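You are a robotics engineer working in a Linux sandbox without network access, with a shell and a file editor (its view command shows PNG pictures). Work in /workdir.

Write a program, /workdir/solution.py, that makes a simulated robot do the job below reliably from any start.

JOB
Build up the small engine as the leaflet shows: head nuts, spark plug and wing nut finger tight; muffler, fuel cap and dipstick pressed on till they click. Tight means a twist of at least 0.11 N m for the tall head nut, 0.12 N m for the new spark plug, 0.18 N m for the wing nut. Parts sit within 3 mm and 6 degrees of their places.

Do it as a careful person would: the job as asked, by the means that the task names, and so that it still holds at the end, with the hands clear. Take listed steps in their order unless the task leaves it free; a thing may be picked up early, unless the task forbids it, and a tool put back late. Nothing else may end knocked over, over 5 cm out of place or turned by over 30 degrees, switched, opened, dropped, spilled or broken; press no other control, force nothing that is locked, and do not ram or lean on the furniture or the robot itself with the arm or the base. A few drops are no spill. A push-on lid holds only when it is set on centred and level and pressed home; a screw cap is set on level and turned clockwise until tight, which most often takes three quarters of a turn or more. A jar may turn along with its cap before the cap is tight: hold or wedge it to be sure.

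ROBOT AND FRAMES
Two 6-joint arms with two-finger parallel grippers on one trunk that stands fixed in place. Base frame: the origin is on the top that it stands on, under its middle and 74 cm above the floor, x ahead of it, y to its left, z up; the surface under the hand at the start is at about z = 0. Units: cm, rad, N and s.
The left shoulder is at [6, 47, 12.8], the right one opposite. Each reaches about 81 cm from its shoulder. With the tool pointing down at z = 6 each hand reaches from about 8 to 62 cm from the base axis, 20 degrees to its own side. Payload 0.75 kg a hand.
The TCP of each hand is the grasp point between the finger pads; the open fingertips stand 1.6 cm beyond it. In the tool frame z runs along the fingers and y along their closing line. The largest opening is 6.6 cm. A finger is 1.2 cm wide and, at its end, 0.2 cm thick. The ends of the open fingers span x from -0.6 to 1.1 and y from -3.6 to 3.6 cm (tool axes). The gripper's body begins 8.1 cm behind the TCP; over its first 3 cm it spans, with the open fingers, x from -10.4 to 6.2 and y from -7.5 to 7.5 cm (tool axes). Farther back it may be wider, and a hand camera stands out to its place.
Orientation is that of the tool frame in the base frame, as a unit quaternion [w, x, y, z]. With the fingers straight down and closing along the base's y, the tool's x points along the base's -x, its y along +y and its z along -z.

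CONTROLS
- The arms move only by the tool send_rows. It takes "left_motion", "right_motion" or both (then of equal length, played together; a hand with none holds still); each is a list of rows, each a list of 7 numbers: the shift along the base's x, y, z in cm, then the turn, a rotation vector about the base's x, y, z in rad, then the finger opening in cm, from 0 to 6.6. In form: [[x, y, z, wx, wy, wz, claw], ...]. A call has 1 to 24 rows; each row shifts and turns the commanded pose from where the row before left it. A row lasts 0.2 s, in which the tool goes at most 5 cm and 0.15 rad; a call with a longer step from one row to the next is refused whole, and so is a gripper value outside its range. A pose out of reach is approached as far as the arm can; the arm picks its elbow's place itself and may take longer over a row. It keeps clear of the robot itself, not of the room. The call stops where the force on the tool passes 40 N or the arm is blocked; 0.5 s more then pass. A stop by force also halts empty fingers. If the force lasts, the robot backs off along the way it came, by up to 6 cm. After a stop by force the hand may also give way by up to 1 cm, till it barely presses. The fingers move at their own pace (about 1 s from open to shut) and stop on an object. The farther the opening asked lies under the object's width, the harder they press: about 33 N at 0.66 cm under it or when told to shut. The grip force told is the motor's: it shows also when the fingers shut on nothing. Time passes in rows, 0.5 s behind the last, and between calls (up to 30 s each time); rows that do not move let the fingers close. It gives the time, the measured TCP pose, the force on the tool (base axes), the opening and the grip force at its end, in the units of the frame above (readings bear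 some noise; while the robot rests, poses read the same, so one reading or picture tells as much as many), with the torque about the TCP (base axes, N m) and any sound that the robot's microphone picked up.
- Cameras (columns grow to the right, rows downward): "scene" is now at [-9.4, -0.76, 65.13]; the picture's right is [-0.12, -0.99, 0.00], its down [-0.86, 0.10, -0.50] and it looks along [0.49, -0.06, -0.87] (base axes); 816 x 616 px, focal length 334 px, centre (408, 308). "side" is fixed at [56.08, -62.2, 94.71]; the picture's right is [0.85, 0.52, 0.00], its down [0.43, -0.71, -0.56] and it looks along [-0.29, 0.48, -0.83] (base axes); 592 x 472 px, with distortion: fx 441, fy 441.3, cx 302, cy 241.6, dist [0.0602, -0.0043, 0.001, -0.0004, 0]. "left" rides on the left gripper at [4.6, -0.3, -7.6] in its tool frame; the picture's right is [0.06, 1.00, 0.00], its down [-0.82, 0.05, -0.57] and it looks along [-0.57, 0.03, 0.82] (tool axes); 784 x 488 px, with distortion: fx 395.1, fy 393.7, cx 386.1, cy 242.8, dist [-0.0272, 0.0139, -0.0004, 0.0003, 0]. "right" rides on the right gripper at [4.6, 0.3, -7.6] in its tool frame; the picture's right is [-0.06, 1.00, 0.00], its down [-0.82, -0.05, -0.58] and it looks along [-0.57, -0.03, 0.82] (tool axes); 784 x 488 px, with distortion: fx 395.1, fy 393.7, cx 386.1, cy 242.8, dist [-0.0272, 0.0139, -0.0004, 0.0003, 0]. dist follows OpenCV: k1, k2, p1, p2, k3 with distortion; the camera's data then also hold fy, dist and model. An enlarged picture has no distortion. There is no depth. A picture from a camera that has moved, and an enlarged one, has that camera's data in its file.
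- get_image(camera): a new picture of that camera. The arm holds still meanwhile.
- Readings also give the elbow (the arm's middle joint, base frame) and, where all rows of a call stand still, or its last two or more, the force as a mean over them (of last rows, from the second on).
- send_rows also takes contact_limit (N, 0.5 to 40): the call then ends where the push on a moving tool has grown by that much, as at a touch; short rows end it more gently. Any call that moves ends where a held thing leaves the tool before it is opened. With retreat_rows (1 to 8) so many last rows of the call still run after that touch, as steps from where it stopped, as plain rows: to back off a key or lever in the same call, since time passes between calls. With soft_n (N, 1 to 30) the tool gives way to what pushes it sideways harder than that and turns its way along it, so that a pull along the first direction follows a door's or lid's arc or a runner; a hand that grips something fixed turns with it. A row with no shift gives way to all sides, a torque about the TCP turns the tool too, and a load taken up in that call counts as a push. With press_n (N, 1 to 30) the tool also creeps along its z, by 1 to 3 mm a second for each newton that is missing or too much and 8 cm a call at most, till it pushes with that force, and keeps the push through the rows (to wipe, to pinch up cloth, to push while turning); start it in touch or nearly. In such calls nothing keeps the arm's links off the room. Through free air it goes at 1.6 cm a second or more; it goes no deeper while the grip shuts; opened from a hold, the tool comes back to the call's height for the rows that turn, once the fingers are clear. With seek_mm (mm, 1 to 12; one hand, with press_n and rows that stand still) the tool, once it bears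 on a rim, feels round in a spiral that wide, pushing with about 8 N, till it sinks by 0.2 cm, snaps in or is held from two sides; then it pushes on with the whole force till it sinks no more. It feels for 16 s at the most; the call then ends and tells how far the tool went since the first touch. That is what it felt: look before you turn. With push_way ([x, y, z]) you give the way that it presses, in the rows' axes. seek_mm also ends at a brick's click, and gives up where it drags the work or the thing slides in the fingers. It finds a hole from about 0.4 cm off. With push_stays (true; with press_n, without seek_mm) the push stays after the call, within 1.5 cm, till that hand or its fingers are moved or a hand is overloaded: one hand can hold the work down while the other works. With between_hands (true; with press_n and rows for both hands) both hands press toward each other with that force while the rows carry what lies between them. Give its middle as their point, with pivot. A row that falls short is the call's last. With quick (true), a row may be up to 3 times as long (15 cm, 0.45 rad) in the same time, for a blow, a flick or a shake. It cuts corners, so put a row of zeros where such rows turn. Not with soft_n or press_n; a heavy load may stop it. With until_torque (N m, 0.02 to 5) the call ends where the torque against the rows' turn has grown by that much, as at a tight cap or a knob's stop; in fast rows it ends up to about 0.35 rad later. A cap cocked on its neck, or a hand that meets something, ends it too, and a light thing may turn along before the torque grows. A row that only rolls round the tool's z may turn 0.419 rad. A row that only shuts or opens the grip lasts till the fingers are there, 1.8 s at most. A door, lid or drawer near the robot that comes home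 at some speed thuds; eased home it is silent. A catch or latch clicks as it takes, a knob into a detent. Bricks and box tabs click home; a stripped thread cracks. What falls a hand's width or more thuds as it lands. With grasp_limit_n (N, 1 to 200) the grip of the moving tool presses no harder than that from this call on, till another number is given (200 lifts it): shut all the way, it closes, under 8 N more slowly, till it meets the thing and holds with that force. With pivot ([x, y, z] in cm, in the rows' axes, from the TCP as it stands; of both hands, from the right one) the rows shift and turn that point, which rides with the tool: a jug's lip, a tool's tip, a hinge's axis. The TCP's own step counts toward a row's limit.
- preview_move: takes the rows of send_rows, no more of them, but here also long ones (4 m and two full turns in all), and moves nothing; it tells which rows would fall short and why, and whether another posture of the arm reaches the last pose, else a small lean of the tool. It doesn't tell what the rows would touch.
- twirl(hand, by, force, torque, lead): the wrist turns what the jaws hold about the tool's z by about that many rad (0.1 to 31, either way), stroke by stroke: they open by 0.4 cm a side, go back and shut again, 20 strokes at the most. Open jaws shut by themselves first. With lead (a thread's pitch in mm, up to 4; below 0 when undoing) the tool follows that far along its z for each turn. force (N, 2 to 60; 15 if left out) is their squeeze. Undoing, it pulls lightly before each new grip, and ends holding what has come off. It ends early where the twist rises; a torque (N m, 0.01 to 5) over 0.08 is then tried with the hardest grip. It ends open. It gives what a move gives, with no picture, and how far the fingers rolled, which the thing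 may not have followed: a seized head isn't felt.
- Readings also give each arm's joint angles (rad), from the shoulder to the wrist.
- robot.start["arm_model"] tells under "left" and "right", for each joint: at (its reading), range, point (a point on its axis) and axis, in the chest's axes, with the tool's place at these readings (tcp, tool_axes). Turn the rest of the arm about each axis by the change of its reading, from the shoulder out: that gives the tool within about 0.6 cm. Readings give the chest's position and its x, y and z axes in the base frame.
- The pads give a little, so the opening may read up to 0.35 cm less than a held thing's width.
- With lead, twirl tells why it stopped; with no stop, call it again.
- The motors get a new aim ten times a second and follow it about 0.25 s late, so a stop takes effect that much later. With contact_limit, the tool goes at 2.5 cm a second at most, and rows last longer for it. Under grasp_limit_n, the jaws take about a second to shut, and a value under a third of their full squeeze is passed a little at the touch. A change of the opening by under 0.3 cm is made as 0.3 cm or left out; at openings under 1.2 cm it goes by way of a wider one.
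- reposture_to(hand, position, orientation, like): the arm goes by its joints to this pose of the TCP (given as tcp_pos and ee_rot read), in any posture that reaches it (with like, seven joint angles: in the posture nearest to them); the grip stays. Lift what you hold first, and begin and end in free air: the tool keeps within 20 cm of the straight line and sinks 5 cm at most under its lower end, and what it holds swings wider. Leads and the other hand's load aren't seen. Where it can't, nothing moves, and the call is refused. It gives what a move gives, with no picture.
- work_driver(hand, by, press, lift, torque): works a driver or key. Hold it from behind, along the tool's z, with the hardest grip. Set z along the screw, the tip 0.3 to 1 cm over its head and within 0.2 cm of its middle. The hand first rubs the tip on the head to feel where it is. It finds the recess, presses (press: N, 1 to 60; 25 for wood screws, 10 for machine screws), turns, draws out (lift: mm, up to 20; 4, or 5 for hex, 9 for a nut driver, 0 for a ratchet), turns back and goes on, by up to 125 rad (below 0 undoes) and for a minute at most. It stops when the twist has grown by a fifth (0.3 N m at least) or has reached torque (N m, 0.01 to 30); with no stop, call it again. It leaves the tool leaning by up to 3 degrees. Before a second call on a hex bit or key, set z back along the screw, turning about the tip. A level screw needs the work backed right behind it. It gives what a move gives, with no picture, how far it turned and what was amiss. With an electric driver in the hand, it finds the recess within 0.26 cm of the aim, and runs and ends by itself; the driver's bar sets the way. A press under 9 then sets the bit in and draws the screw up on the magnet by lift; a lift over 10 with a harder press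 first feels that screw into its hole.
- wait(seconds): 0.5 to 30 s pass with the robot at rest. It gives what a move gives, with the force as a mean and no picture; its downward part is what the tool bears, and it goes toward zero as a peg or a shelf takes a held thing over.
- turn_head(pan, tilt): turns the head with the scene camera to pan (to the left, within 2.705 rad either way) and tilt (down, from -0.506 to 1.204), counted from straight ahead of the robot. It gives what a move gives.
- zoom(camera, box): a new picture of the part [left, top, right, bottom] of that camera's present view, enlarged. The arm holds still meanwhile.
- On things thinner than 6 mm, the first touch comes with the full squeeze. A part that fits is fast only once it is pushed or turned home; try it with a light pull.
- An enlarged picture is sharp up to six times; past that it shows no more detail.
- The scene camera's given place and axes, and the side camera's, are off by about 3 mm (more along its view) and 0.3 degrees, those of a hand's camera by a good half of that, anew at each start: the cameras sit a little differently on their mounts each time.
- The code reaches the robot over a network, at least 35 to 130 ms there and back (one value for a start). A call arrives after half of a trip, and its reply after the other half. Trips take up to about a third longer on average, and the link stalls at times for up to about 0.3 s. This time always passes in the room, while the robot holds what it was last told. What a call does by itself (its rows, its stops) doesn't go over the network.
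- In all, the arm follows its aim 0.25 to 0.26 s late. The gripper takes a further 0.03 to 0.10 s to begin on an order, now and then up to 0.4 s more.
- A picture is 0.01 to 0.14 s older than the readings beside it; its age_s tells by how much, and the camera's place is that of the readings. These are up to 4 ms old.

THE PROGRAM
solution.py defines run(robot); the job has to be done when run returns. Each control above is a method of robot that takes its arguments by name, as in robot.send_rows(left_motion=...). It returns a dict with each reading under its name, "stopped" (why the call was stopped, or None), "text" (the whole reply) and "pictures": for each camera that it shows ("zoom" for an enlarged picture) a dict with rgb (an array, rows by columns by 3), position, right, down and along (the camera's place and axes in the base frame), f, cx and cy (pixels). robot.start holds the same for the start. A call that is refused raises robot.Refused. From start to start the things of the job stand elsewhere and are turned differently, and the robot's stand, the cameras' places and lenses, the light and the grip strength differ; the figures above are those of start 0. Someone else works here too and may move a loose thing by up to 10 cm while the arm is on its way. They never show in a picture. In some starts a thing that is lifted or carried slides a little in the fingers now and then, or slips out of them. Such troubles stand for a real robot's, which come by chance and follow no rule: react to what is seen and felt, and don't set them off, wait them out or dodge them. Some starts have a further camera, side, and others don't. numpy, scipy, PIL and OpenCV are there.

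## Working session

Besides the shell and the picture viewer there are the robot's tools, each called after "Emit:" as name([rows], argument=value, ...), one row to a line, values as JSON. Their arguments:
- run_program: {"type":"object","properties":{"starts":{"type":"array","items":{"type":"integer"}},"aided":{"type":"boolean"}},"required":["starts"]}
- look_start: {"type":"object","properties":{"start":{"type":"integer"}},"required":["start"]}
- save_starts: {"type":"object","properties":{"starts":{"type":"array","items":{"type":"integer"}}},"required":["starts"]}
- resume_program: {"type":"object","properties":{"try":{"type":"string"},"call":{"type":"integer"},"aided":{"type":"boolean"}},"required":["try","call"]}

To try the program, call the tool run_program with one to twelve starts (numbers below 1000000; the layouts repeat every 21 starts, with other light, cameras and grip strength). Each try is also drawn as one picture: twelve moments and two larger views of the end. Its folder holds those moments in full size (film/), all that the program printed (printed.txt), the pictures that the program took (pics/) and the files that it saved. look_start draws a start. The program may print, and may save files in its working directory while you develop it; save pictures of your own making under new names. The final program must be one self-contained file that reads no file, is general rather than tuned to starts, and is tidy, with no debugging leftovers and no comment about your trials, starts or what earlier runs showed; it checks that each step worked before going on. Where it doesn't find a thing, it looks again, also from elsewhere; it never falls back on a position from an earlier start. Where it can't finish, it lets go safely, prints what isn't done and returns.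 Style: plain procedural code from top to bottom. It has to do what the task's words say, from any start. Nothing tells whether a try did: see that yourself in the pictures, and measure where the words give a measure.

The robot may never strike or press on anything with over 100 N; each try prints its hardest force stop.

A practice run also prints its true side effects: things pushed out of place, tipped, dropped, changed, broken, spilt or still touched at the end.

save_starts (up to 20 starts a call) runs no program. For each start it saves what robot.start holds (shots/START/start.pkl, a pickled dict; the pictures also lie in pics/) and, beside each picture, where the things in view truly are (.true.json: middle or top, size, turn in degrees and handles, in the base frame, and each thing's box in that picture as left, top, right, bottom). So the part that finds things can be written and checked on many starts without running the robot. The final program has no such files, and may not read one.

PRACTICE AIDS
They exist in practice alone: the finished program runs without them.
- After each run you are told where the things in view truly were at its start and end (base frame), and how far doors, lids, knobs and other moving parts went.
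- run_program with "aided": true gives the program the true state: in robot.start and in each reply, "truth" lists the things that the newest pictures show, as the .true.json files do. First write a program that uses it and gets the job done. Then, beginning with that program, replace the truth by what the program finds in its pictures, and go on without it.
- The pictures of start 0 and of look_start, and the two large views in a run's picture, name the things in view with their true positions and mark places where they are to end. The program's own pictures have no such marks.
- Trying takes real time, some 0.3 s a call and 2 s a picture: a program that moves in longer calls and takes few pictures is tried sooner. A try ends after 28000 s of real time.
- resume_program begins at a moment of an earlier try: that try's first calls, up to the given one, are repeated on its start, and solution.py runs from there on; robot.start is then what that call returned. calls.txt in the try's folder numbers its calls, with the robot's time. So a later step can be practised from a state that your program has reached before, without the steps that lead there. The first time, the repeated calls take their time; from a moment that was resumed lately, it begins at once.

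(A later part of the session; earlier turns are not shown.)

```bash
cd /workdir && cat src/e_vision.py src/f_things.py
```

```text
# ---------------------------------------------------------------- fitting shapes to pictures

RAY_STEPS = np.cumsum(np.r_[np.linspace(0.07, 0.45, 40), np.linspace(0.5, 1.0, 40)])


def make_view(picture, frame=None):
    """A picture with its camera; hulls and things list what may stand in the way."""
    if frame is None:
        axes = np.array([picture['right'], picture['down'], picture['along']]).T
        frame = pose(picture['position'], Rotation.from_matrix(axes).as_matrix())
    return SimpleNamespace(rgb=picture['rgb'], frame=frame, levels={}, hulls=[], things=[],
                           focal=np.array([picture['f'], picture.get('fy', picture['f'])]),
                           centre=np.array([picture['cx'], picture['cy']]) - 0.5,
                           dist=np.array(picture.get('dist', np.zeros(5)), float),
                           size=np.array(picture['rgb'].shape[1::-1]))


def project(view, points):
    local = place(inverse(view.frame), points)
    depth = np.maximum(local[..., 2], 1e-3)
    x, y = local[..., 0] / depth, local[..., 1] / depth
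    k1, k2, p1, p2, _ = view.dist
    r2 = np.minimum(x * x + y * y, 4.0)
    bend = 1 + k1 * r2 + k2 * r2 * r2
    return np.stack([x * bend + 2 * p1 * x * y + p2 * (r2 + 2 * x * x),
                     y * bend + p1 * (r2 + 2 * y * y) + 2 * p2 * x * y], -1) * view.focal + view.centre


def in_picture(view, pixels):
    return ((pixels > 4) & (pixels < view.size - 5)).all(-1)


def shows_in(view, corners):
    """Whether something with these corners may reach into the picture."""
    pixels = project(view, corners)
    return place(inverse(view.frame), corners)[:, 2].max() > 0 and (pixels.max(0) > 0).all() and (pixels.min(0) < view.size).all()


def pixels_per_cm(view, point):
    return view.focal[0] / max(place(inverse(view.frame), point)[2], 1.0)


def level_image(view, level):
    """The logarithm of the picture, halved in size so many times."""
    if level not in view.levels:
        view.levels[level] = cv2.pyrDown(level_image(view, level - 1)) if level else \
            cv2.GaussianBlur(np.log(view.rgb.astype(np.float32) + 16), (0, 0), 0.7)
    return view.levels[level]


def sample(image, pixels):
    flat = pixels.reshape(len(pixels), -1, 2).astype(np.float32)
    values = cv2.remap(image, flat, None, cv2.INTER_LINEAR, borderMode=cv2.BORDER_REPLICATE)
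    return values.reshape(pixels.shape[:-1] + image.shape[2:])


def hidden_by_shape(shape, frame, points, eye, margin=0.0):
    points, eye = place(inverse(frame), points), place(inverse(frame), eye)
    ways = unit(eye - points)
    ahead = np.einsum('ij,ij->i', shape.middle - points, ways)
    near = norm(points + ways * np.maximum(ahead, 0)[:, None] - shape.middle, axis=1) < shape.size + margin
    if not near.any():
        return near
    start = np.maximum(ahead[near] - shape.size, 0)[:, None]
    steps = np.minimum(start + RAY_STEPS[RAY_STEPS < 2 * shape.size], norm(eye - points[near], axis=1)[:, None])
    rays = points[near, None] + ways[near, None] * steps[..., None]
    near[near] = distance_to(shape, rays).min(1) < margin - 0.2 * shape.step
    return near


def hidden_by_hull(planes, points, eye):
    height, rate = points @ planes[:, :3].T + planes[:, 3], (eye - points) @ planes[:, :3].T
    cut = -height / np.where(np.abs(rate) < 1e-9, 1e-9, rate)
    return np.where(rate < 0, cut, 0).max(1).clip(0) < np.where(rate >= 0, cut, 1).min(1).clip(max=1)


def unhidden(view, points, margin=0.0):
    """Which of the points the view shows."""
    eye = view.frame[:3, 3]
    seen = in_picture(view, project(view, points))
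    for planes in view.hulls:
        seen[seen] = ~hidden_by_hull(planes - [0, 0, 0, margin], points[seen], eye)
    for shape, frame in view.things:
        seen[seen] = ~hidden_by_shape(shape, frame, points[seen], eye, margin)
    return seen


def own_edges(shape, frame, eye, most):
    """Edge samples, in the shape's frame, that the shape itself doesn't hide."""
    eye = place(inverse(frame), eye)
    grazed, real = contour(shape.flanks, eye)
    edges = np.vstack([shape.creases, grazed[real]])
    edges = edges[np.abs(distance_to(shape, edges[:, :3])) < 0.6 * shape.step]
    edges = edges[norm(np.cross(edges[:, 3:], unit(eye - edges[:, :3])), axis=1) > 0.25]
    edges = edges[np.linspace(0, len(edges) - 1, min(len(edges), most)).astype(int)]
    return edges[~hidden_by_shape(shape, np.eye(4), edges[:, :3], eye)]


def visible_edges(shape, frame, view, most=2500):
    edges = own_edges(shape, frame, view.frame[:3, 3], most)
    return edges[unhidden(view, place(frame, edges[:, :3]))]


def edge_pixels(view, frame, edges):
    """Where edge samples fall in the picture, and their normals there."""
    pixels = project(view, place(frame, edges[:, :3]))
    tangents = unit(project(view, place(frame, edges[:, :3] + 0.01 * edges[:, 3:])) - pixels)
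    return pixels, tangents[:, ::-1] * [-1, 1]


def seek_edges(view, pixels, normals, reach):
    """The offset along each normal to the likeliest edge within reach, and how sure that edge is."""
    level = int(np.clip(np.log2(reach / 4), 0, 3))
    pitch = max(reach / 6, 0.5)
    count = int(np.ceil(reach / pitch)) + 2
    offsets = np.arange(-count, count + 1) * pitch
    line = (pixels[:, None] + normals[:, None] * offsets[:, None]) / 2 ** level
    aside = 1.2 * (normals[:, ::-1] * [-1, 1])[:, None]
    image = level_image(view, level)
    before, middle, after = (sample(image, line + k * aside) for k in (-1, 0, 1))
    profile = before + middle + after
    slope = norm(profile[:, 2:] - profile[:, :-2], axis=-1) / (6 * pitch / 2 ** level)
    askew = norm(after - before, axis=-1)[:, 2:-2] / 2.4
    left, peak, right = slope[:, :-2], slope[:, 1:-1], slope[:, 2:]
    sure = (peak > left) * (peak >= right) * peak ** 2 / (peak ** 2 + 6 * askew ** 2 + 0.035 ** 2)
    merit = sure * peak ** 0.3 * np.exp(-(offsets[2:-2] / reach) ** 2)
    best = np.arange(len(pixels)), merit.argmax(1)
    fine = (left - right)[best] / np.minimum(2 * (left - 2 * peak + right)[best], -1e-9)
    return offsets[2:-2][best[1]] + pitch * fine.clip(-0.5, 0.5), sure[best]


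def freedom(pivot, shifts, turns, axes=np.eye(3)):
    """How uncertain a pose is: the spreads along and about three axes through a pivot."""
    twists = np.zeros((6, 6))
    twists[:3, :3], twists[3:, 3:] = axes * shifts, axes * turns
    return SimpleNamespace(pivot=np.array(pivot, float), twists=twists)


def moved(frame, free, amounts):
    twist = free.twists @ amounts
    return shifted(turned(frame, twist[3:], free.pivot), twist[:3])


def edge_rates(view, points, normals, free):
    """How many pixels each point moves along its normal for each of the freedoms."""
    base = project(view, points)
    gradient = np.stack([((project(view, points + 1e-3 * axis) - base) * normals).sum(1) * 1e3
                         for axis in np.eye(3)], 1)
    return np.c_[gradient, np.cross(points - free.pivot, gradient)] @ free.twists


def fit(shape, start, views, free, reaches, amounts=None, most=2500):
    """Fits a shape's pose to the edges in some views; each reach (cm) gives a finer round."""
    amounts = np.zeros(6) if amounts is None else np.array(amounts, float)
    information, score, count = np.eye(6), 0.0, 0
    for stage, reach in enumerate(reaches):
        frame = moved(start, free, amounts)
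        if stage in (0, len(reaches) // 2):
            samples = [(view, visible_edges(shape, frame, view, most)) for view in views]
        rows = []
        for view, edges in samples:
            if len(edges) >= 8:
                points = place(frame, edges[:, :3])
                scale = pixels_per_cm(view, np.median(points, 0))
                span = max(reach * scale, 1.6)
                pixels, normals = edge_pixels(view, frame, edges)
                offsets, sure = seek_edges(view, pixels, normals, span)
                noise = np.hypot(0.3, 0.008 * scale) * np.sqrt(1 + len(edges) / 60) + 0.1 * span
                rows.append(np.c_[edge_rates(view, points, normals, free), offsets, sure,
                                  np.tile([span, noise, np.hypot(0.8, 0.025 * scale)], (len(edges), 1))])
        if not rows:
            break
        rows = np.vstack(rows)
        rates, (offsets, sure, span, noise, tolerance) = rows[:, :6], rows[:, 6:].T
        change = np.zeros(6)
        for width in (0.7, 0.5, 0.35, 0.3):
            weights = sure / (1 + ((offsets - rates @ change) / (width * span)) ** 2) ** 2 / noise ** 2
            information = np.eye(6) + (rates.T * weights) @ rates
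            change = np.linalg.solve(information, (rates.T * weights) @ offsets - amounts)
        amounts += change
        score = np.mean(sure * np.exp(-0.5 * ((offsets - rates @ change) / tolerance) ** 2))
        count = len(rows)
    return SimpleNamespace(frame=moved(start, free, amounts), amounts=amounts, score=score, count=count,
                           free=free, information=information)


def direction_image(view, level):
    """The doubled angle of the edges in the picture, as complex numbers of length one at most."""
    if ('direction', level) not in view.levels:
        image = level_image(view, level)
        gradient = (cv2.Sobel(image, -1, 1, 0) + 1j * cv2.Sobel(image, -1, 0, 1)) / 8
        doubled = (gradient ** 2).sum(-1) / ((np.abs(gradient) ** 2).sum(-1) + 0.05 ** 2)
        view.levels['direction', level] = cv2.GaussianBlur(
            np.dstack([doubled.real, doubled.imag]), (0, 0), 0.8).view(np.complex64)[..., 0]
    return view.levels['direction', level]


def slide_scores(view, pixels, normals, level, reach):
    """How well edge samples match the picture for each shift up to reach (pixels of that level)."""
    image = direction_image(view, level)
    cells = np.round(pixels / 2 ** level).astype(int)
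    low, high = cells.min(0) - reach, cells.max(0) + reach + 1
    patch = cv2.warpAffine(image[..., None].view(np.float32), np.c_[np.eye(2), -low], tuple(high - low),
                           flags=cv2.INTER_NEAREST)
    stencil = np.zeros((*(high - low - 2 * reach)[::-1], 2), np.float32)
    doubled = (normals @ [1, 1j]) ** 2
    np.add.at(stencil, tuple((cells - low - reach).T[::-1]), np.c_[doubled.real, doubled.imag])
    return cv2.matchTemplate(patch, stencil, cv2.TM_CCORR) / len(pixels)


def best_shifts(scores, level, count):
    """The highest peaks of slide_scores, as (score, shift in pixels)."""
    rows, columns = np.nonzero(scores == cv2.dilate(scores, np.ones((3, 3))))
    order = np.argsort(-scores[rows, columns])[:count]
    return [(scores[rows[k], columns[k]], (np.array([columns[k], rows[k]]) - len(scores) // 2) * 2 ** level)
            for k in order]


def amounts_for_shift(view, point, free, shift):
    """The least unlikely change of pose that moves a point by a shift in the picture."""
    rates = edge_rates(view, np.array([point, point]), np.eye(2), free)
    return rates.T @ np.linalg.solve(rates @ rates.T + np.eye(2), shift)


def search(shape, starts, views, free, reach, tries=3, most=2500):
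    """Fits a shape that may be up to reach (cm) off one of some starting poses."""
    grain, guesses = np.clip(shape.size / 30, 0.04, 0.16), []
    for view in views:
        scale, peaks = pixels_per_cm(view, place(starts[0], shape.middle)), []
        level = int(np.clip(round(np.log2(grain * scale)), 0, 3))
        for start in starts:
            edges = visible_edges(shape, start, view, min(most, 1200))
            if len(edges) >= 8:
                scores = slide_scores(view, *edge_pixels(view, start, edges), level, int(reach * scale / 2 ** level) + 1)
                peaks += [(score, start, shift) for score, shift in best_shifts(scores, level, tries)]
        peaks = sorted(peaks, key=lambda peak: -peak[0])[:tries]
        guesses += [(start, amounts_for_shift(view, place(start, shape.middle), free, shift))
                    for score, start, shift in peaks if score >= 0.65 * peaks[0][0]]
    reaches = (grain * np.array([4, 3, 2, 1.4, 1, 0.7, 0.5])).clip(0.04)
    fits = [fit(shape, start, views, free, reaches, amounts, most) for start, amounts in guesses or [(starts[0], None)]]
    return max(fits, key=lambda result: result.score - 0.002 * result.amounts @ result.amounts)


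# ---------------------------------------------------------------- the engine (origin under its deck)

DECK = 16.0
STUDS = [(-3.0, 4.0), (3.6, -4.0), (3.0, 4.0), (-3.6, -4.0)]
SEATS = {'intake valve': (-1.6, -2.6, 1.34), 'exhaust valve': (1.6, -2.6, 1.14)}
NECK, OIL_TUBE, CARBURETTOR, SPIGOT = (1.2, 11.2), (-6.8, 7.0), (-3.0, -10.5), (6.6, -8.8)


def engine_solids():
    solids = [prism(oblong(-8.5, 8.5, -11.5, 13.5), 0, 0.5),
              prism(oblong(-5.0, 5.0, -6.5, 6.5, 1.0), 0.3, 9.1, edges=False),
              prism(oblong(-4.6, 4.6, -5.1, 5.1, 1.0), 8.5, DECK - 0.5, edges=False),
              prism(oblong(-4.7, 4.7, -5.2, 5.2, 1.0), DECK - 0.6, DECK),
              rod(2.34, DECK - 0.15, DECK + 1, (0, 1.3), hollow=True, edges=False),
              rod(2.32, DECK - 1, DECK, (0, 1.3))]
    solids += [prism(polygon(0.58, 6, (x, y)), 0.3, 1.06) for x in (-7.2, 7.2) for y in (-10.2, 12.2)]
    for x, y, radius in SEATS.values():
        solids += [lathe([(0, 9), (0.33, 9), (0.33, DECK - 1.2), (radius, DECK - 0.2), (radius, 17), (0, 17)],
                         (x, y), hollow=True, edges=False), ring(radius, DECK, (x, y))]
    for stud in STUDS[:2]:
        solids += [rod(0.6, DECK - 0.7, 17, stud, hollow=True, edges=False), ring(0.6, DECK, stud)]
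    solids += [lathe([(0, 15), (0.38, 15), (0.38, 19.1), (0.29, 19.23), (0, 19.23)], stud) for stud in STUDS]
    return solids + [
        prism(oblong(-4.9, 5.2, 7.4, 14.7, 1.0), 7.6, 14.4, edges=False),
        rod(1.54, 10, 15, NECK, hollow=True, edges=False),
        lathe([(1.54, 13.9), (1.84, 13.9), (1.84, 15.7), (1.54, 15.7)], NECK),
        lathe([(0.6, 4), (0.98, 4), (0.98, 13.5), (0.6, 13.5)], OIL_TUBE),
        lathe([(0, 8.6), (1.7, 8.6), (2.0, 10.45), (1.6, 10.75), (1.6, 14.8), (2.02, 14.8), (2.02, 15.0),
               (0.28, 15.0), (0.28, 20.1), (0.18, 20.2), (0, 20.2)], CARBURETTOR),
        pipe(1.2, (*CARBURETTOR, 12.6), (-3, -4, 12.6), edges=False),
        lathe([(0, 12.5), (1.34, 12.5), (1.34, 12.8), (0.86, 12.8), (0.86, 14.4), (0.76, 14.5), (0, 14.5)], SPIGOT),
        pipe(0.85, (*SPIGOT, 12.6), (*SPIGOT, 11.1), edges=False),
        pipe(0.85, (*SPIGOT, 11.1), (2.5, -4.5, 11.6), edges=False),
        pipe(5.4, (-7.05, 0, 6.4), (-4.85, 0, 6.4)),
        pipe(4.0, (-8.7, 0, 6.4), (-7, 0, 6.4), edges=False),
        pipe(0.6, (-7.7, -2.6, 11.5), (-7.7, -5.4, 9.5), edges=False),
        pipe(0.4, (5.6, 8, 7.9), (5.6, -6, 8.1), edges=False), pipe(0.4, (5.6, -6, 8.1), (-2, -10, 9.1), edges=False),
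        pipe(1.0, (4, 0, 6.4), (8.4, 0, 6.4), edges=False)]


# ---------------------------------------------------------------- the parts (origin at the foot, z up as fitted)

PLUG_HOLE = (0.0, -1.2)
HEAD_FOOT = DECK + 0.2
BOSS, PLUG_BOSS = 2.0, 3.0
STAND_TOP, RACK_TOP, RACK_HOLES = 1.2, 4.0, (-7.2, -2.4, 2.4, 7.2)


def valve_solids(radius):
    return [lathe([(0, 0), (0.2, 0), (0.29, 0.12), (0.29, 5.88), (radius, 6.8), (radius, 7), (0, 7)])]


def gasket_solids():
    holes = [(0.64, stud) for stud in STUDS] + [(2.35, (0, 1.3)), (2.0, (0, -1.4)), (1.27, (-1.6, -2.6)), (1.27, (1.6, -2.6))]
    return [prism(oblong(-4.7, 4.7, -5.2, 5.2, 1.0), 0, 0.2)] + \
        [solid for radius, at in holes for solid in (rod(radius, -1, 1, at, hollow=True, edges=False), ring(radius, 0.2, at))]


def head_solids():
    solids = [prism(oblong(-4.7, 4.7, -5.2, 5.2, 1.0), 0, 1.15)]
    for y in 0.9 * np.arange(-5.5, 6):
        spans = [(-1.55, 1.55)] if abs(y) > 3 else [(-4.55, -1.2), (1.2, 4.55)] if y < 0 else [(-4.55, 4.55)]
        solids += [prism(oblong(*span, y - 0.14, y + 0.14), 0.8, 2.4 if abs(y) > 3 else 2.9) for span in spans]
    for at, inner, outer, top in [*zip(STUDS, (0.63, 0.63, 0.47, 0.47), [1.08] * 4, [BOSS] * 4), (PLUG_HOLE, 0.71, 1.35, PLUG_BOSS)]:
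        solids += [rod(inner, -1, 4, at, hollow=True, edges=False), lathe([(inner, 0), (outer, 0), (outer, top), (inner, top)], at)]
    return solids


def wing_nut_solids():
    wing = np.array([(0.7, 0.24), (1.09, 0.24), (1.77, 1.24), (1.6, 2.0), (0.9, 1.9), (0.7, 0.85)])
    return [lathe([(0.32, 0), (0.74, 0), (0.74, 0.92), (0.32, 0.92)])] + \
        [prism(wing * [side, 1], -0.175, 0.175, pose(rotation=about_x(90 * DEG))) for side in (-1, 1)]


SOLIDS = {
    'engine': engine_solids(),
    'intake valve': valve_solids(1.2),
    'exhaust valve': valve_solids(1.0),
    'dowel sleeve': [lathe([(0.44, 0), (0.5, 0), (0.6, 0.4), (0.6, 1.0), (0.5, 1.4), (0.44, 1.4)])],
    'gasket': gasket_solids(),
    'head': head_solids(),
    'head nut': [rod(1.05, 0, 0.25), prism(polygon(0.866, 6), 0.1, 2.8), rod(0.43, -1, 4, hollow=True, edges=False),
                 ring(0.43, 2.8), ring(0.43, 0)],
    'spark plug': [lathe([(0, 0), (0.6, 0), (0.69, 0.12), (0.69, 1.4), (0, 1.4)]), prism(polygon(1.205, 6), 1.33, 2.66),
                   lathe([(0, 2.5), (0.62, 2.5), (0.6, 6.02), (0.33, 6.3), (0.31, 7.0), (0.21, 7.2), (0, 7.2)])],
    'pan': [lathe([(0.32, 0), (2.9, 0), (2.9, 1.3), (2.75, 1.3), (2.75, 0.2), (0.32, 0.2)])],
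    'element': [lathe([(1.4, 0), (2.55, 0), (2.55, 3.6), (1.4, 3.6)]), ring(2.53, 0.38), ring(2.53, 3.22)],
    'lid': [lathe([(2.7, 0), (2.9, 0), (2.9, 0.9), (2.76, 1.2), (0.34, 1.2), (0.34, 1.0), (2.7, 1.0)])],
    'wing nut': wing_nut_solids(),
    'strainer': [lathe([(0, 0), (1.2, 0), (1.33, 0.25), (1.33, 3.0), (1.7, 3.0), (1.7, 3.2), (1.12, 3.2), (1.12, 0.3), (0, 0.3)])],
    'fuel cap': [lathe([(1.9, 0), (2.35, 0), (2.35, 1.75), (0, 2.0), (0, 1.3), (1.9, 1.3)])],
    'dipstick': [lathe([(0, 0), (0.19, 0), (0.19, 6.3), (0.58, 6.8), (0.58, 7.7), (1.15, 7.7), (1.15, 9.67), (0.86, 10), (0, 10)])],
    'muffler': [lathe([(1.0, 0), (1.34, 0), (1.34, 1.9), (2.09, 2.7), (2.09, 4.4), (2.17, 4.6), (2.09, 4.8), (2.09, 6.8),
                       (1.59, 7.5), (0, 7.5), (0, 1.8), (1.0, 1.8)])],
    'rack': [prism(oblong(-2.8, 2.8, -10, 10), 0, RACK_TOP)],
    'leaflet': [prism([(0, 0), (19, 0), (15, 26.4)], -21, 21, pose(rotation=about_x(90 * DEG)))],
    'stand': [prism(oblong(-4.8, 4.8, y - 0.42, y + 0.42), 0, STAND_TOP) for y in (-1.8, 2.55)] + [prism(oblong(-0.8, 0.8, -1.8, 2.5), 0, 0.6)],
}


@lru_cache(None)
def shape_of(name):
    """The fine shape, for the pictures."""
    size = max(np.ptp(solid_box(solid), axis=0).max() for solid in SOLIDS[name])
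    return build(SOLIDS[name], np.clip(size / 40, 0.1, 0.3), max(min(size / 100, 0.15), size / 170, 0.05), 0.3)


@lru_cache(None)
def bulk_of(name):
    """The coarse shape, for keeping clear."""
    return build(SOLIDS[name], 0.8, 0.2 if name in KINDS else 0.3, 5.0 if name == 'engine' else 3.0)


def kind(seats, entry, let_go, grips, rests, folds=0, spread=0.8, squeeze=200, stop=0.0, thread=None, top=None):
    """What the job needs to know of a kind of part.

    seats: its places on the engine. entry: how high above the seat it first meets the engine.
    let_go: the heights at which it may be let go, the best first. rests: the tilts at which it may lie.
    folds: its symmetry, 0 if round. spread: how far the fingers open to let go. squeeze: the hardest grip that it bears.
    stop: how high it stays until it is screwed down along its thread, or pressed home on its top.
    """
    return SimpleNamespace(seats=[pose(seat) for seat in seats], entry=entry, let_go=let_go, grips=grips, rests=rests,
                           folds=folds, spread=spread, squeeze=squeeze, stop=stop, thread=thread, top=top)


def grip(at, width, depth, cost=0.0, closing=(0, 1, 0), sink=0.0):
    """A place on a part (or a height on its axis) that is held so far beyond the TCP.

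    Dear grips only serve to shift the part. In a narrow gap, the fingers sink further once they are nearly shut.
    """
    return SimpleNamespace(at=np.array(at if np.ndim(at) else UP * at, float), width=width, depth=depth, cost=cost,
                           closing=closing, sink=sink)


def thread(pitch, twist, hold, shut=0.0, play=0.0):
    """A thread's pitch, the twist (N m) to which it is tightened, and the grip for turning.

    Fingers that push against wings only shut so far, and have some play before they meet them.
    """
    return SimpleNamespace(pitch=pitch, twist=twist, hold=hold, shut=shut, play=play)


DEAR, CROSSWISE = 2.0, (1, 0, 0)


def valve_kind(name, lean, radius):
    grips = [grip(3.7, 0.58, 1.25), grip(4.8, 0.58, 1.25, 0.8), grip(1.8, 0.58, 1.25, DEAR), grip(6.85, 2 * radius, 1.2, DEAR)]
    return kind([(*SEATS[name][:2], DECK - 7)], 6.0, [4.4, 4.9, 3.5], grips, [lean, 180], spread=2 * radius, top=7.0)


KINDS = {
    'intake valve': valve_kind('intake valve', 82.3, 1.2),
    'exhaust valve': valve_kind('exhaust valve', 84.0, 1.0),
    'dowel sleeve': kind([(*stud, DECK - 0.7) for stud in STUDS[:2]], 3.93, [0.4, 0.9, 1.6],
                         [grip(0.85, 1.2, 1.25), grip(0.7, 1.4, 1.25, DEAR, UP)], [0, 90]),
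    'gasket': kind([(0, 0, DECK)], 3.23, [0.35, 0.9],
                   [grip((0, 4.42, 0.1), 1.55, 1.3), grip((0, -4.3, 0.1), 1.8, 1.3)] +
                   [grip((x, 1.15, 0.1), 2.35, 1.3, 0, CROSSWISE) for x in (-3.52, 3.52)], [0], 1, 0.6, 15),
    'head': kind([(0, 0, HEAD_FOOT)], 3.03, [0.0], [grip((0, -0.08, 2.75), 4.94, 1.35, sink=0.45)], [0], 1, 0.1),
    'head nut': kind([(*stud, HEAD_FOOT + BOSS) for stud in STUDS], 1.03, [0.45],
                     [grip(1.9, 1.73, 1.15), grip(1.4, 2.8, 1.15, DEAR, UP)], [0, 97, 180], 6,
                     stop=0.75, thread=thread(0.125, 0.2, grip(1.9, 1.73, 0.85))),
    'spark plug': kind([(*PLUG_HOLE, HEAD_FOOT + PLUG_BOSS - 1.25)], 1.25, [0.3], [grip(2.1, 2.3, 1.05)], [0, 90], 6,
                       stop=0.51, thread=thread(0.125, 0.22, grip(2.05, 2.42, 1.0))),
    'pan': kind([(*CARBURETTOR, 15.0)], 5.2, [0.0], [grip(0.8, 5.8, 1.1)], [0]),
    'element': kind([(*CARBURETTOR, 15.3)], 4.9, [0.0], [grip(3.2, 5.1, 1.0)], [0, 90], squeeze=15),
    'lid': kind([(*CARBURETTOR, 18.0)], 1.3, [0.0], [grip(0.65, 5.8, 1.2)], [0]),
    'wing nut': kind([(*CARBURETTOR, 19.2)], 1.0, [0.45],
                     [grip(1.25, 3.54, 0.85, 0, CROSSWISE), grip(0.46, 0.92, 1.15, DEAR, UP),
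                      grip((1.3, 0, 1.15), 1.7, 0.85, DEAR, UP)], [0, 90], 2,
                     stop=0.6, thread=thread(0.1, 0.28, grip(1.25, 3.6, 0.85), 1.65, 0.6)),
    'strainer': kind([(*NECK, 12.7)], 3.0, [0.5, 1.0], [grip(3.1, 3.4, 1.2)], [0, 97, 180], squeeze=15),
    'fuel cap': kind([(*NECK, 14.5)], 1.2, [0.4], [grip(1.1, 4.7, 1.0)], [0], stop=0.4, top=2.0),
    'dipstick': kind([(*OIL_TUBE, 5.8)], 7.7, [0.5], [grip(8.8, 2.3, 0.9)], [83], stop=0.6, top=10.0),
    'muffler': kind([(*SPIGOT, 12.8)], 1.7, [0.5], [grip(3.7, 4.18, 0.8), grip(5.7, 4.18, 0.8, 0.1)], [0, 90, 180], stop=0.7, top=7.5),
}

TINTS = {  # how much brighter and redder than the table (logarithms)
    'intake valve': (-0.4, 0.05), 'exhaust valve': (-1.0, 0.36), 'dowel sleeve': (-0.52, 0.27), 'gasket': (-1.0, 0.95),
    'head': (-0.47, 0), 'head nut': (-1.0, 0), 'spark plug': (-0.2, 0), 'pan': (-1.05, 0), 'element': (-0.7, 0.65),
    'lid': (-0.65, 0.82), 'wing nut': (-0.4, 0.1), 'strainer': (-0.37, 0), 'fuel cap': (-1.2, 0.03),
    'dipstick': (-0.4, 0.5), 'muffler': (-0.58, 0.07), 'rack': (-0.41, 0.4)}
RACK_FEET = {'spark plug': 2.75, 'dipstick': 0.3}
```

```bash
cd /workdir && cat src/g_world.py src/h_motion.py
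```

```text
# ---------------------------------------------------------------- what is known of the robot and the room

class Trouble(Exception):
    """Something didn't go as planned."""


def ask(control, **arguments):
    reply = getattr(world.robot, control)(**arguments)
    if 'time_s' in reply:
        world.reading, world.clicked = reply, world.clicked or 'snap' in str(reply.get('heard'))
    return reply


def read_tool(hand):
    return pose(world.reading[hand + '_tcp_pos'], Rotation.from_quat(np.roll(world.reading[hand + '_ee_rot'], -1)).as_matrix())


def read_joints(hand, read):
    return backward(hand, shifted(read, stand_error(hand)))


def joints_now(hand):
    return read_joints(hand, read_tool(hand)) + joint_errors(hand)


def tool_now(hand):
    return forward(hand, joints_now(hand))


def width_now(hand):
    return world.reading[hand + '_gripper_width']


def engine_pose(errors):
    return pose(errors[:3], about_z(errors[3]))


def camera_pose(camera, read, errors):
    """Where a camera truly is when its pose reads so."""
    errors = errors[FIRST_ERROR[camera]:]
    if camera in HANDS:
        mount = world.arms[camera].mount
        tool = forward(camera, read_joints(camera, read @ inverse(mount)) + errors[:6])
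        read, errors = shifted(tool, errors[6:9] - stand_error(camera)) @ mount, errors[9:]
    return read @ pose(errors[:3], turn(errors[3:6]))


def sighting_misfit(sighting, errors):
    expected = inverse(camera_pose(sighting.camera, sighting.read, errors)) @ engine_pose(errors)
    change = inverse(sighting.seen) @ expected
    return sighting.weight @ np.r_[place(change, UP * DECK) - UP * DECK, turn_vector(change[:3, :3])]


def calibrate():
    """Finds the errors of the readings that best explain all sightings of the engine."""
    for _ in range(2):
        normal, pull = np.diag(ERROR_SPREADS ** -2), -world.errors / ERROR_SPREADS ** 2
        for sighting in world.sightings:
            first = FIRST_ERROR[sighting.camera]
            used = np.r_[:4, first:first + (15 if sighting.camera in HANDS else 6)]
            misfit = sighting_misfit(sighting, world.errors)
            if sighting.rates is None or len(world.sightings) < 12:
                sighting.rates = np.array([(sighting_misfit(sighting, world.errors + 1e-5 * step) - misfit) / 1e-5
                                           for step in np.eye(len(pull))[used]])
            trust = 1 / (1 + sighting.settled * (misfit @ misfit) / 30)
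            normal[np.ix_(used, used)] += trust * sighting.rates @ sighting.rates.T
            pull[used] -= trust * sighting.rates @ misfit
        world.errors = world.errors + np.linalg.solve(normal, pull)
    world.engine = engine_pose(world.errors)


def things(without=()):
    """The name and pose of everything that stands about or is held."""
    found = [('engine', world.engine), *world.furniture.items()]
    for part in world.parts:
        if part.frame is not None and not any(part is left_out for left_out in without):
            found.append((part.name, tool_now(part.hand) @ part.in_hand if part.hand else part.frame))
    return found


def lens_view(camera, frame):
    """What a camera would show from a pose, without the picture."""
    return SimpleNamespace(**{**vars(world.lenses[camera]), 'frame': frame, 'hulls': [], 'things': []})


def hide_behind_robot(view, camera, postures):
    """Tells a view what of the robot stands in its way; of a camera's own arm, only the fingers do."""
    pieces = [(corners, 0.3) for corners in POST_CORNERS[1:]]
    for hand, joints in postures.items():
        elbow, wrist, tool = arm_links(hand, joints)
        corners = [place(tool, piece) for piece in hand_pieces(width_now(hand))]
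        corners += [link_corners(elbow, wrist, 3.2), link_corners(SHOULDER[hand], elbow, 4.5)]
        pieces += [(piece, 0.12) for piece in corners[:6]] + [(piece, 0.3) for piece in corners[6:] if hand != camera]
    view.hulls = [hull_planes(corners, margin) for corners, margin in pieces if shows_in(view, corners)]
    return view


def look(camera, at=None, half=12.0):
    """A new view, enlarged round a point if one is given."""
    if at is None:
        picture = ask('get_image', camera=camera)['pictures'][camera]
    else:
        whole = lens_view(camera, tool_now(camera) @ world.arms[camera].mount if camera in HANDS else world.lenses[camera].frame)
        size = whole.size / np.clip(whole.size[1] / (2 * half * pixels_per_cm(whole, at)), 1.2, 6)
        corner = np.clip(project(whole, at) - size / 2, 0, whole.size - size)
        picture = ask('zoom', camera=camera, box=[int(v) for v in (*corner, *(corner + size))])['pictures']['zoom']
    view = make_view(picture)
    view.camera, view.read = camera, view.frame
    view.frame = camera_pose(camera, view.read, world.errors)
    return hide_behind_robot(view, camera, {hand: joints_now(hand) for hand in HANDS})


def hide_behind(views, without=(), engine=True):
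    """Tells the views which things may stand in the way of the one sought."""
    for view in views:
        view.things = [(bulk_of(name), frame) for name, frame in things(without)[not engine:]
                       if shows_in(view, box_corners(shape_of(name), frame))]
    return views


def fit_engine(view, reach):
    """The engine as a view shows it, if it does; it may be so far from where it is thought to be."""
    hide_behind([view], engine=False)
    free = freedom(place(world.engine, UP * DECK), [0.6 * reach] * 3, [reach * (0.025 if view.camera in HANDS else 0.008)] * 3)
    starts = [turned(world.engine, view.frame[:3, 2] * angle, free.pivot) for angle in np.arange(-int(reach / 2), int(reach / 2) + 1) * 0.04]
    result = search(shape_of('engine'), starts, [view], free, reach) if reach > 0.5 else \
        fit(shape_of('engine'), world.engine, [view], free, [0.3, 0.2, 0.15, 0.1, 0.07, 0.05])
    return result if result.score > 0.38 and result.count > 120 else None


def sight_engine(view, reach=0.25):
    """Learns from a view of the engine, and gives the engine's pose as that view shows it."""
    result = fit_engine(view, reach)
    if result is None:
        return None
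    spread = np.kron(np.eye(2), result.frame[:3, :3].T) @ result.free.twists
    doubt = spread @ np.linalg.inv(result.information - 0.999 * np.eye(6)) @ spread.T + np.diag([0.02] * 3 + [0.1 * DEG] * 3) ** 2
    seen = inverse(view.frame) @ result.frame
    world.sightings.append(SimpleNamespace(camera=view.camera, read=view.read, seen=seen, rates=None, settled=reach <= 0.5,
                                           weight=np.linalg.cholesky(np.linalg.inv(doubt)).T))
    calibrate()
    view.frame = camera_pose(view.camera, view.read, world.errors)
    return view.frame @ seen


# ---------------------------------------------------------------- keeping clear

JOINT_LOW = np.array([-2.9, -1.6, 0.42, -2.6, 0.22, -3.0])
JOINT_HIGH = np.array([2.9, 1.19, 3.02, 2.6, 2.14, 3.0])
REST_POSTURE = np.array([0, -0.75, 1.95, 0, 1.85, 0])
FAR = 5.0


def in_range(joints):
    return ((joints > JOINT_LOW) & (joints < JOINT_HIGH)).all(-1)


def room_around(centres, radii, obstacles):
    """The least distance of each set of balls (sets, balls, 3) from the robot's posts and the obstacles."""
    x, y, z = np.moveaxis(centres, -1, 0)
    room, low, high = np.full(z.shape, FAR), centres.min((0, 1)), centres.max((0, 1))
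    for (px, py), radius, top in POSTS:
        if (low[:2] - radius - FAR < (px, py)).all() and (high[:2] + radius + FAR > (px, py)).all():
            room = np.minimum(room, np.maximum(np.hypot(x - px, y - py) - radius, z - top))
    for name, frame in obstacles:
        bulk = bulk_of(name)
        corners = box_corners(bulk, frame)
        first, last = corners.min(0), corners.max(0)
        if (first < high).all() and (last > low).all():
            near = (z < last[2]) & (x > first[0]) & (x < last[0]) & (y > first[1]) & (y < last[1])
            distance = distance_to(bulk, place(inverse(frame), centres[near]))
            room[near] = np.minimum(room[near], np.where(distance < bulk.margin - 1e-3, distance, FAR))
    return (room - radii).min(1)


def arm_room(hand, joints, opening, obstacles):
    """How far the hand and the forearm stay from the obstacles in each of some postures."""
    elbow, wrist, tool = arm_links(hand, joints)
    balls = hand_balls(opening)
    forearm = wrist[:, None] + (elbow - wrist)[:, None] * np.linspace(0, 0.6, 6)[:, None]
    return np.minimum(room_around(place(tool, balls[:, :3]), balls[:, 3], obstacles), room_around(forearm, 3.5, obstacles) * 2)


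def over_table(tools, opening):
    """The height of the hand's lowest point."""
    balls = hand_balls(opening)
    return (tools[..., 2, :3] @ balls[:, :3].T - balls[:, 3]).min(-1) + tools[..., 2, 3] + 0.05


def outer_points(name, frames):
    points = bulk_of(name).creases[:, :3]
    return place(frames, points[::1 + len(points) // 150])


def held_by(hand):
    return next((part for part in world.parts if part.hand == hand), None)


def path_room(hand, path):
    """How far the arm and its load stay from everything else in each of some postures."""
    part, tools = held_by(hand), forward(hand, path)
    opening, obstacles = world.arms[hand].opening if part is None else width_now(hand), things([part])
    rooms = [arm_room(hand, path, opening, obstacles), over_table(tools, opening) + 0.1]
    if part is not None:
        points = outer_points(part.name, tools @ part.in_hand)
        rooms += [room_around(points, 0.0, obstacles), points[..., 2].min(1) + 0.1]
    return np.min(rooms, 0)


# ---------------------------------------------------------------- moving

def dead_band(hand, joints):
    """The middle and half width of the band by which each joint trails its aim, from weight and friction."""
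    elbow, wrist, tool = arm_links(hand, joints)
    outward = np.array([np.cos(joints[0]), np.sin(joints[0]), 0])
    elbow, wrist, tip = (np.array([elbow, wrist, tool[:3, 3]]) - SHOULDER[hand]) @ outward
    shoulder_load, elbow_load = 0.081 * elbow + 0.084 * wrist + 0.03 * tip, 0.084 * wrist + 0.03 * tip - 0.114 * elbow
    return (1e-3 * np.array([0, -2.7 * shoulder_load, -3.2 * elbow_load, 0, -0.5, 0]),
            1e-3 * np.array([4.5, max(2.0 * abs(shoulder_load), 4), 2.1 * abs(elbow_load), 3.3, 1.5, 3.5]))


def aim_for(hand, joints, ways=0):
    middle, half = dead_band(hand, joints)
    return joints - joint_errors(hand) + middle + ways * half + world.arms[hand].bias


def set_aim(hand, aim):
    """Sends the arm to an aim close by. Unlike rows, this leaves no doubt about where the aim is."""
    target = shifted(forward(hand, aim), -stand_error(hand))
    reply = ask('reposture_to', hand=hand, position=target[:3, 3].tolist(), like=world.reading[hand + '_joint angles'],
                orientation=np.roll(Rotation.from_matrix(target[:3, :3]).as_quat(), 1).tolist())
    world.arms[hand].aim = aim
    return not reply['stopped']


def retake(hand):
    """Sets the aim, which is unknown after a stop, to where the arm stands."""
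    arm = world.arms[hand]
    arm.aim, arm.bias = joints_now(hand) - joint_errors(hand), np.zeros(6)
    with suppress(world.robot.Refused):
        set_aim(hand, aim_for(hand, joints_now(hand)))


def rows_through(hand, aims, opening):
    """Rows that lead the aim through these joint angles, each with the aim at its end."""
    rows, last = [], world.arms[hand].aim
    for aim in aims:
        step = difference(forward(hand, last), forward(hand, aim))
        count = int(max(norm(step[:3]) / 4.7, norm(step[3:]) / 0.143)) + 1
        ends = np.linspace(last, aim, count + 1)
        tools = forward(hand, ends)
        rows += [([*difference(a, b).tolist(), float(opening)], end) for a, b, end in zip(tools, tools[1:], ends[1:])]
        last = aim
    return rows


def aims_along(hand, path):
    """The aims for a path of true joint angles, leading every joint by its friction."""
    anchor, ways, aims = joints_now(hand), np.zeros(6), []
    for joints in path:
        moving = np.abs(joints - anchor) > 7e-4
        ways, anchor = np.where(moving, np.sign(joints - anchor), ways), np.where(moving, joints, anchor)
        aims.append(aim_for(hand, joints, ways))
    return aims


def note_lag(hand, joints):
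    """Learns by how much the arm fell short of a posture in free air."""
    arm, lag = world.arms[hand], np.clip(joints - joints_now(hand), -0.02, 0.02)
    arm.bias = np.clip(arm.bias + lag * np.clip(np.abs(lag) * 100, 0.3, 0.9), -0.03, 0.03)


def play(hand, path, free=True, **limits):
    """Moves through true joint angles, a row each; tells if it got through."""
    arm = world.arms[hand]
    rows = rows_through(hand, aims_along(hand, path), arm.opening)
    for first in range(0, len(rows), 24):
        batch = rows[first:first + 24]
        reply = ask('send_rows', **{hand + '_motion': [row for row, _ in batch]}, **limits)
        arm.aim = batch[-1][1]
        if reply['stopped'] or any('out of reach' in key for key in reply):
            retake(hand)
            return False
    if free:
        note_lag(hand, path[-1])
    return True


def set_fingers(hand, opening, **limits):
    world.arms[hand].opening = float(np.clip(opening, 0, 6.6))
    ask('send_rows', **{hand + '_motion': [[0.0] * 6 + [world.arms[hand].opening]] * 2}, **limits)


def line(start, end, count):
    step = difference(start, end)
    return np.array([pose(start[:3, 3] + share * step[:3], turn(share * step[3:]) @ start[:3, :3])
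                     for share in np.arange(1, count + 1) / count])


def glide(hand, target, pace=1.0, free=True, **limits):
    """Moves the tool along a straight line, by so many cm a row."""
    start = tool_now(hand)
    step = difference(start, target)
    path = backward(hand, line(start, target, int(max(norm(step[:3]), 15 * norm(step[3:])) / pace) + 1))
    if np.abs(np.diff(np.vstack([joints_now(hand), path]), axis=0)).max() > 0.6:
        raise Trouble('the wrist is at its limit')
    return play(hand, path, free, **limits)


def settle(hand, target, tolerance=0.05, point=(0, 0, 0)):
    """Corrects the pose till a point of the tool is within tolerance of its place, or just clear of what lies under it."""
    arm, bias = world.arms[hand], world.arms[hand].bias
    if np.abs(backward(hand, target) - joints_now(hand)).max() > 0.1 and not glide(hand, target):
        raise Trouble('the arm was held up')
    for _ in range(7):
        now = tool_now(hand)
        miss = place(now, point) - place(target, point)
        if miss[2] > 0 and world.reading[hand + '_ft_force'][2] > 13:
            target, arm.bias = shifted(target, UP * (miss[2] + 0.03)), bias
        elif norm(miss) < tolerance and norm(difference(now, target)[3:]) < 0.012:
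            break
        joints = backward(hand, target)
        if not set_aim(hand, aims_along(hand, [joints])[0]):
            retake(hand)
            raise Trouble('the arm was held up')
        note_lag(hand, joints)


def raised(hand, joints, height):
    """The posture with the hand that much higher. As far as the reach asks, the wrist is drawn in and the hand leans out."""
    _, wrist, tool = arm_links(hand, joints)
    offset = wrist + UP * height - SHOULDER[hand]
    widest = np.sqrt(max(max(57.0, norm(wrist - SHOULDER[hand])) ** 2 - offset[2] ** 2, 1))
    outward, excess = unit(offset * [1, 1, 0]), max(norm(offset[:2]) - widest, 0)
    leaning = turned(tool, np.cross(outward, UP) * min(excess / HAND, 0.15) * (tool[2, 2] < -0.9), wrist)
    return np.clip(backward(hand, shifted(leaning, UP * height - outward * excess)), JOINT_LOW, JOINT_HIGH)


def rows_along(hand, corners):
    """Postures, a row each, along a path with corners; slow near its ends and corners."""
    path = []
    for start, end in zip(corners, corners[1:]):
        tools = forward(hand, np.linspace(start, end, 7))
        steps = np.array([difference(a, b) for a, b in zip(tools, tools[1:])])
        count = int(6 * max(norm(steps[:, :3], axis=1).max() / 3.6, norm(steps[:, 3:], axis=1).max() / 0.115)) + 2
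        speeds = np.r_[0.5, np.ones(count - 2), 0.4]
        path += list(start + (np.cumsum(speeds) / speeds.sum())[:, None] * (end - start)) * bool(np.abs(end - start).max() > 1e-6)
    return np.array(path or corners[-1:])


def stops_near(hand, joints):
    """Postures by which the hand may leave a tight place."""
    tool = forward(hand, joints)
    inward = unit(SHOULDER[hand] - tool[:3, 3]) * [5, 5, 0]
    back, drawn = backward(hand, np.array([backed(tool, 4), shifted(tool, inward + UP * 5)])).clip(JOINT_LOW, JOINT_HIGH)
    lifted = [raised(hand, base, height) for base in (joints, back, drawn) for height in (4, 9, 16, 26)]
    return [back, drawn] + lifted + [base + swing * np.eye(6)[0] for base in lifted[1::8] for swing in (-0.25, 0.25)]


def free_way(hand, start, goal):
    """The corners of the shortest way that keeps clear of everything."""
    stops = np.array([start, goal, REST_POSTURE, *stops_near(hand, start), *stops_near(hand, goal)])
    places, end_rooms = forward(hand, stops)[:, :3, 3], path_room(hand, stops[:2])
    lengths = 2 + np.maximum(norm(places - places[:, None], axis=-1) / 3.6, norm(stops - stops[:, None], axis=-1) / 0.115)
    safe = {}
    while True:
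        before, route = dijkstra(lengths, indices=1, return_predecessors=True)[1], [0]
        while route[-1] != 1:
            route.append(before[route[-1]])
        legs = {tuple(sorted(leg)) for leg in zip(route, route[1:])}
        if legs <= set(safe):
            break
        for a, b in legs - set(safe):
            path = np.linspace(stops[a], stops[b], int(2 * lengths[a, b]))
            room, from_ends = path_room(hand, path), norm(forward(hand, path)[:, None, :3, 3] - places[:2], axis=-1)
            wanted = np.minimum(end_rooms - 0.2 + 0.2 * from_ends, 1.8).min(1)
            safe[a, b] = (room > np.minimum(wanted - 0.3, 0.5)).all()
            lengths[a, b] = lengths[b, a] = lengths[a, b] + 20 * (wanted - room).clip(0).max() + 500 * (not safe[a, b])
    if not all(safe[leg] for leg in legs):
        raise Trouble('there is no free way')
    return stops[route]


def travel(hand, goal):
    if not play(hand, rows_along(hand, free_way(hand, joints_now(hand), goal))):
        raise Trouble('the arm was held up')


def park(hand, watching=False):
    """Takes an arm out of the way, with its camera on the engine if it is to watch."""
    posture = REST_POSTURE + watching * np.array([heading(world.engine[:3, 3] - SHOULDER[hand]), 0, 0, 0, -0.5, 0])
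    if np.abs(joints_now(hand) - posture).max() > 0.1:
        world.arms[hand].opening = 6.6
        travel(hand, posture)


def clears_base(hand, joints):
    """Whether the robot lets the hand come this near to the arm's own base, with a little to spare."""
    tool = forward(hand, joints)
    inward = (SHOULDER[hand] - tool[:3, 3]) * [1, 1, 0]
    if norm(inward) > 28:
        return True
    closer = aim_for(hand, backward(hand, shifted(tool, 0.5 * unit(inward))))
    tools = forward(hand, np.vstack([np.linspace(world.arms[hand].aim, raised(hand, closer, 20), 6), closer]))
    reply = ask('preview_move', **{hand + '_motion': [[*difference(a, b).tolist(), 3.0] for a, b in zip(tools, tools[1:])]})
    return 'fall short' not in reply['text']
```

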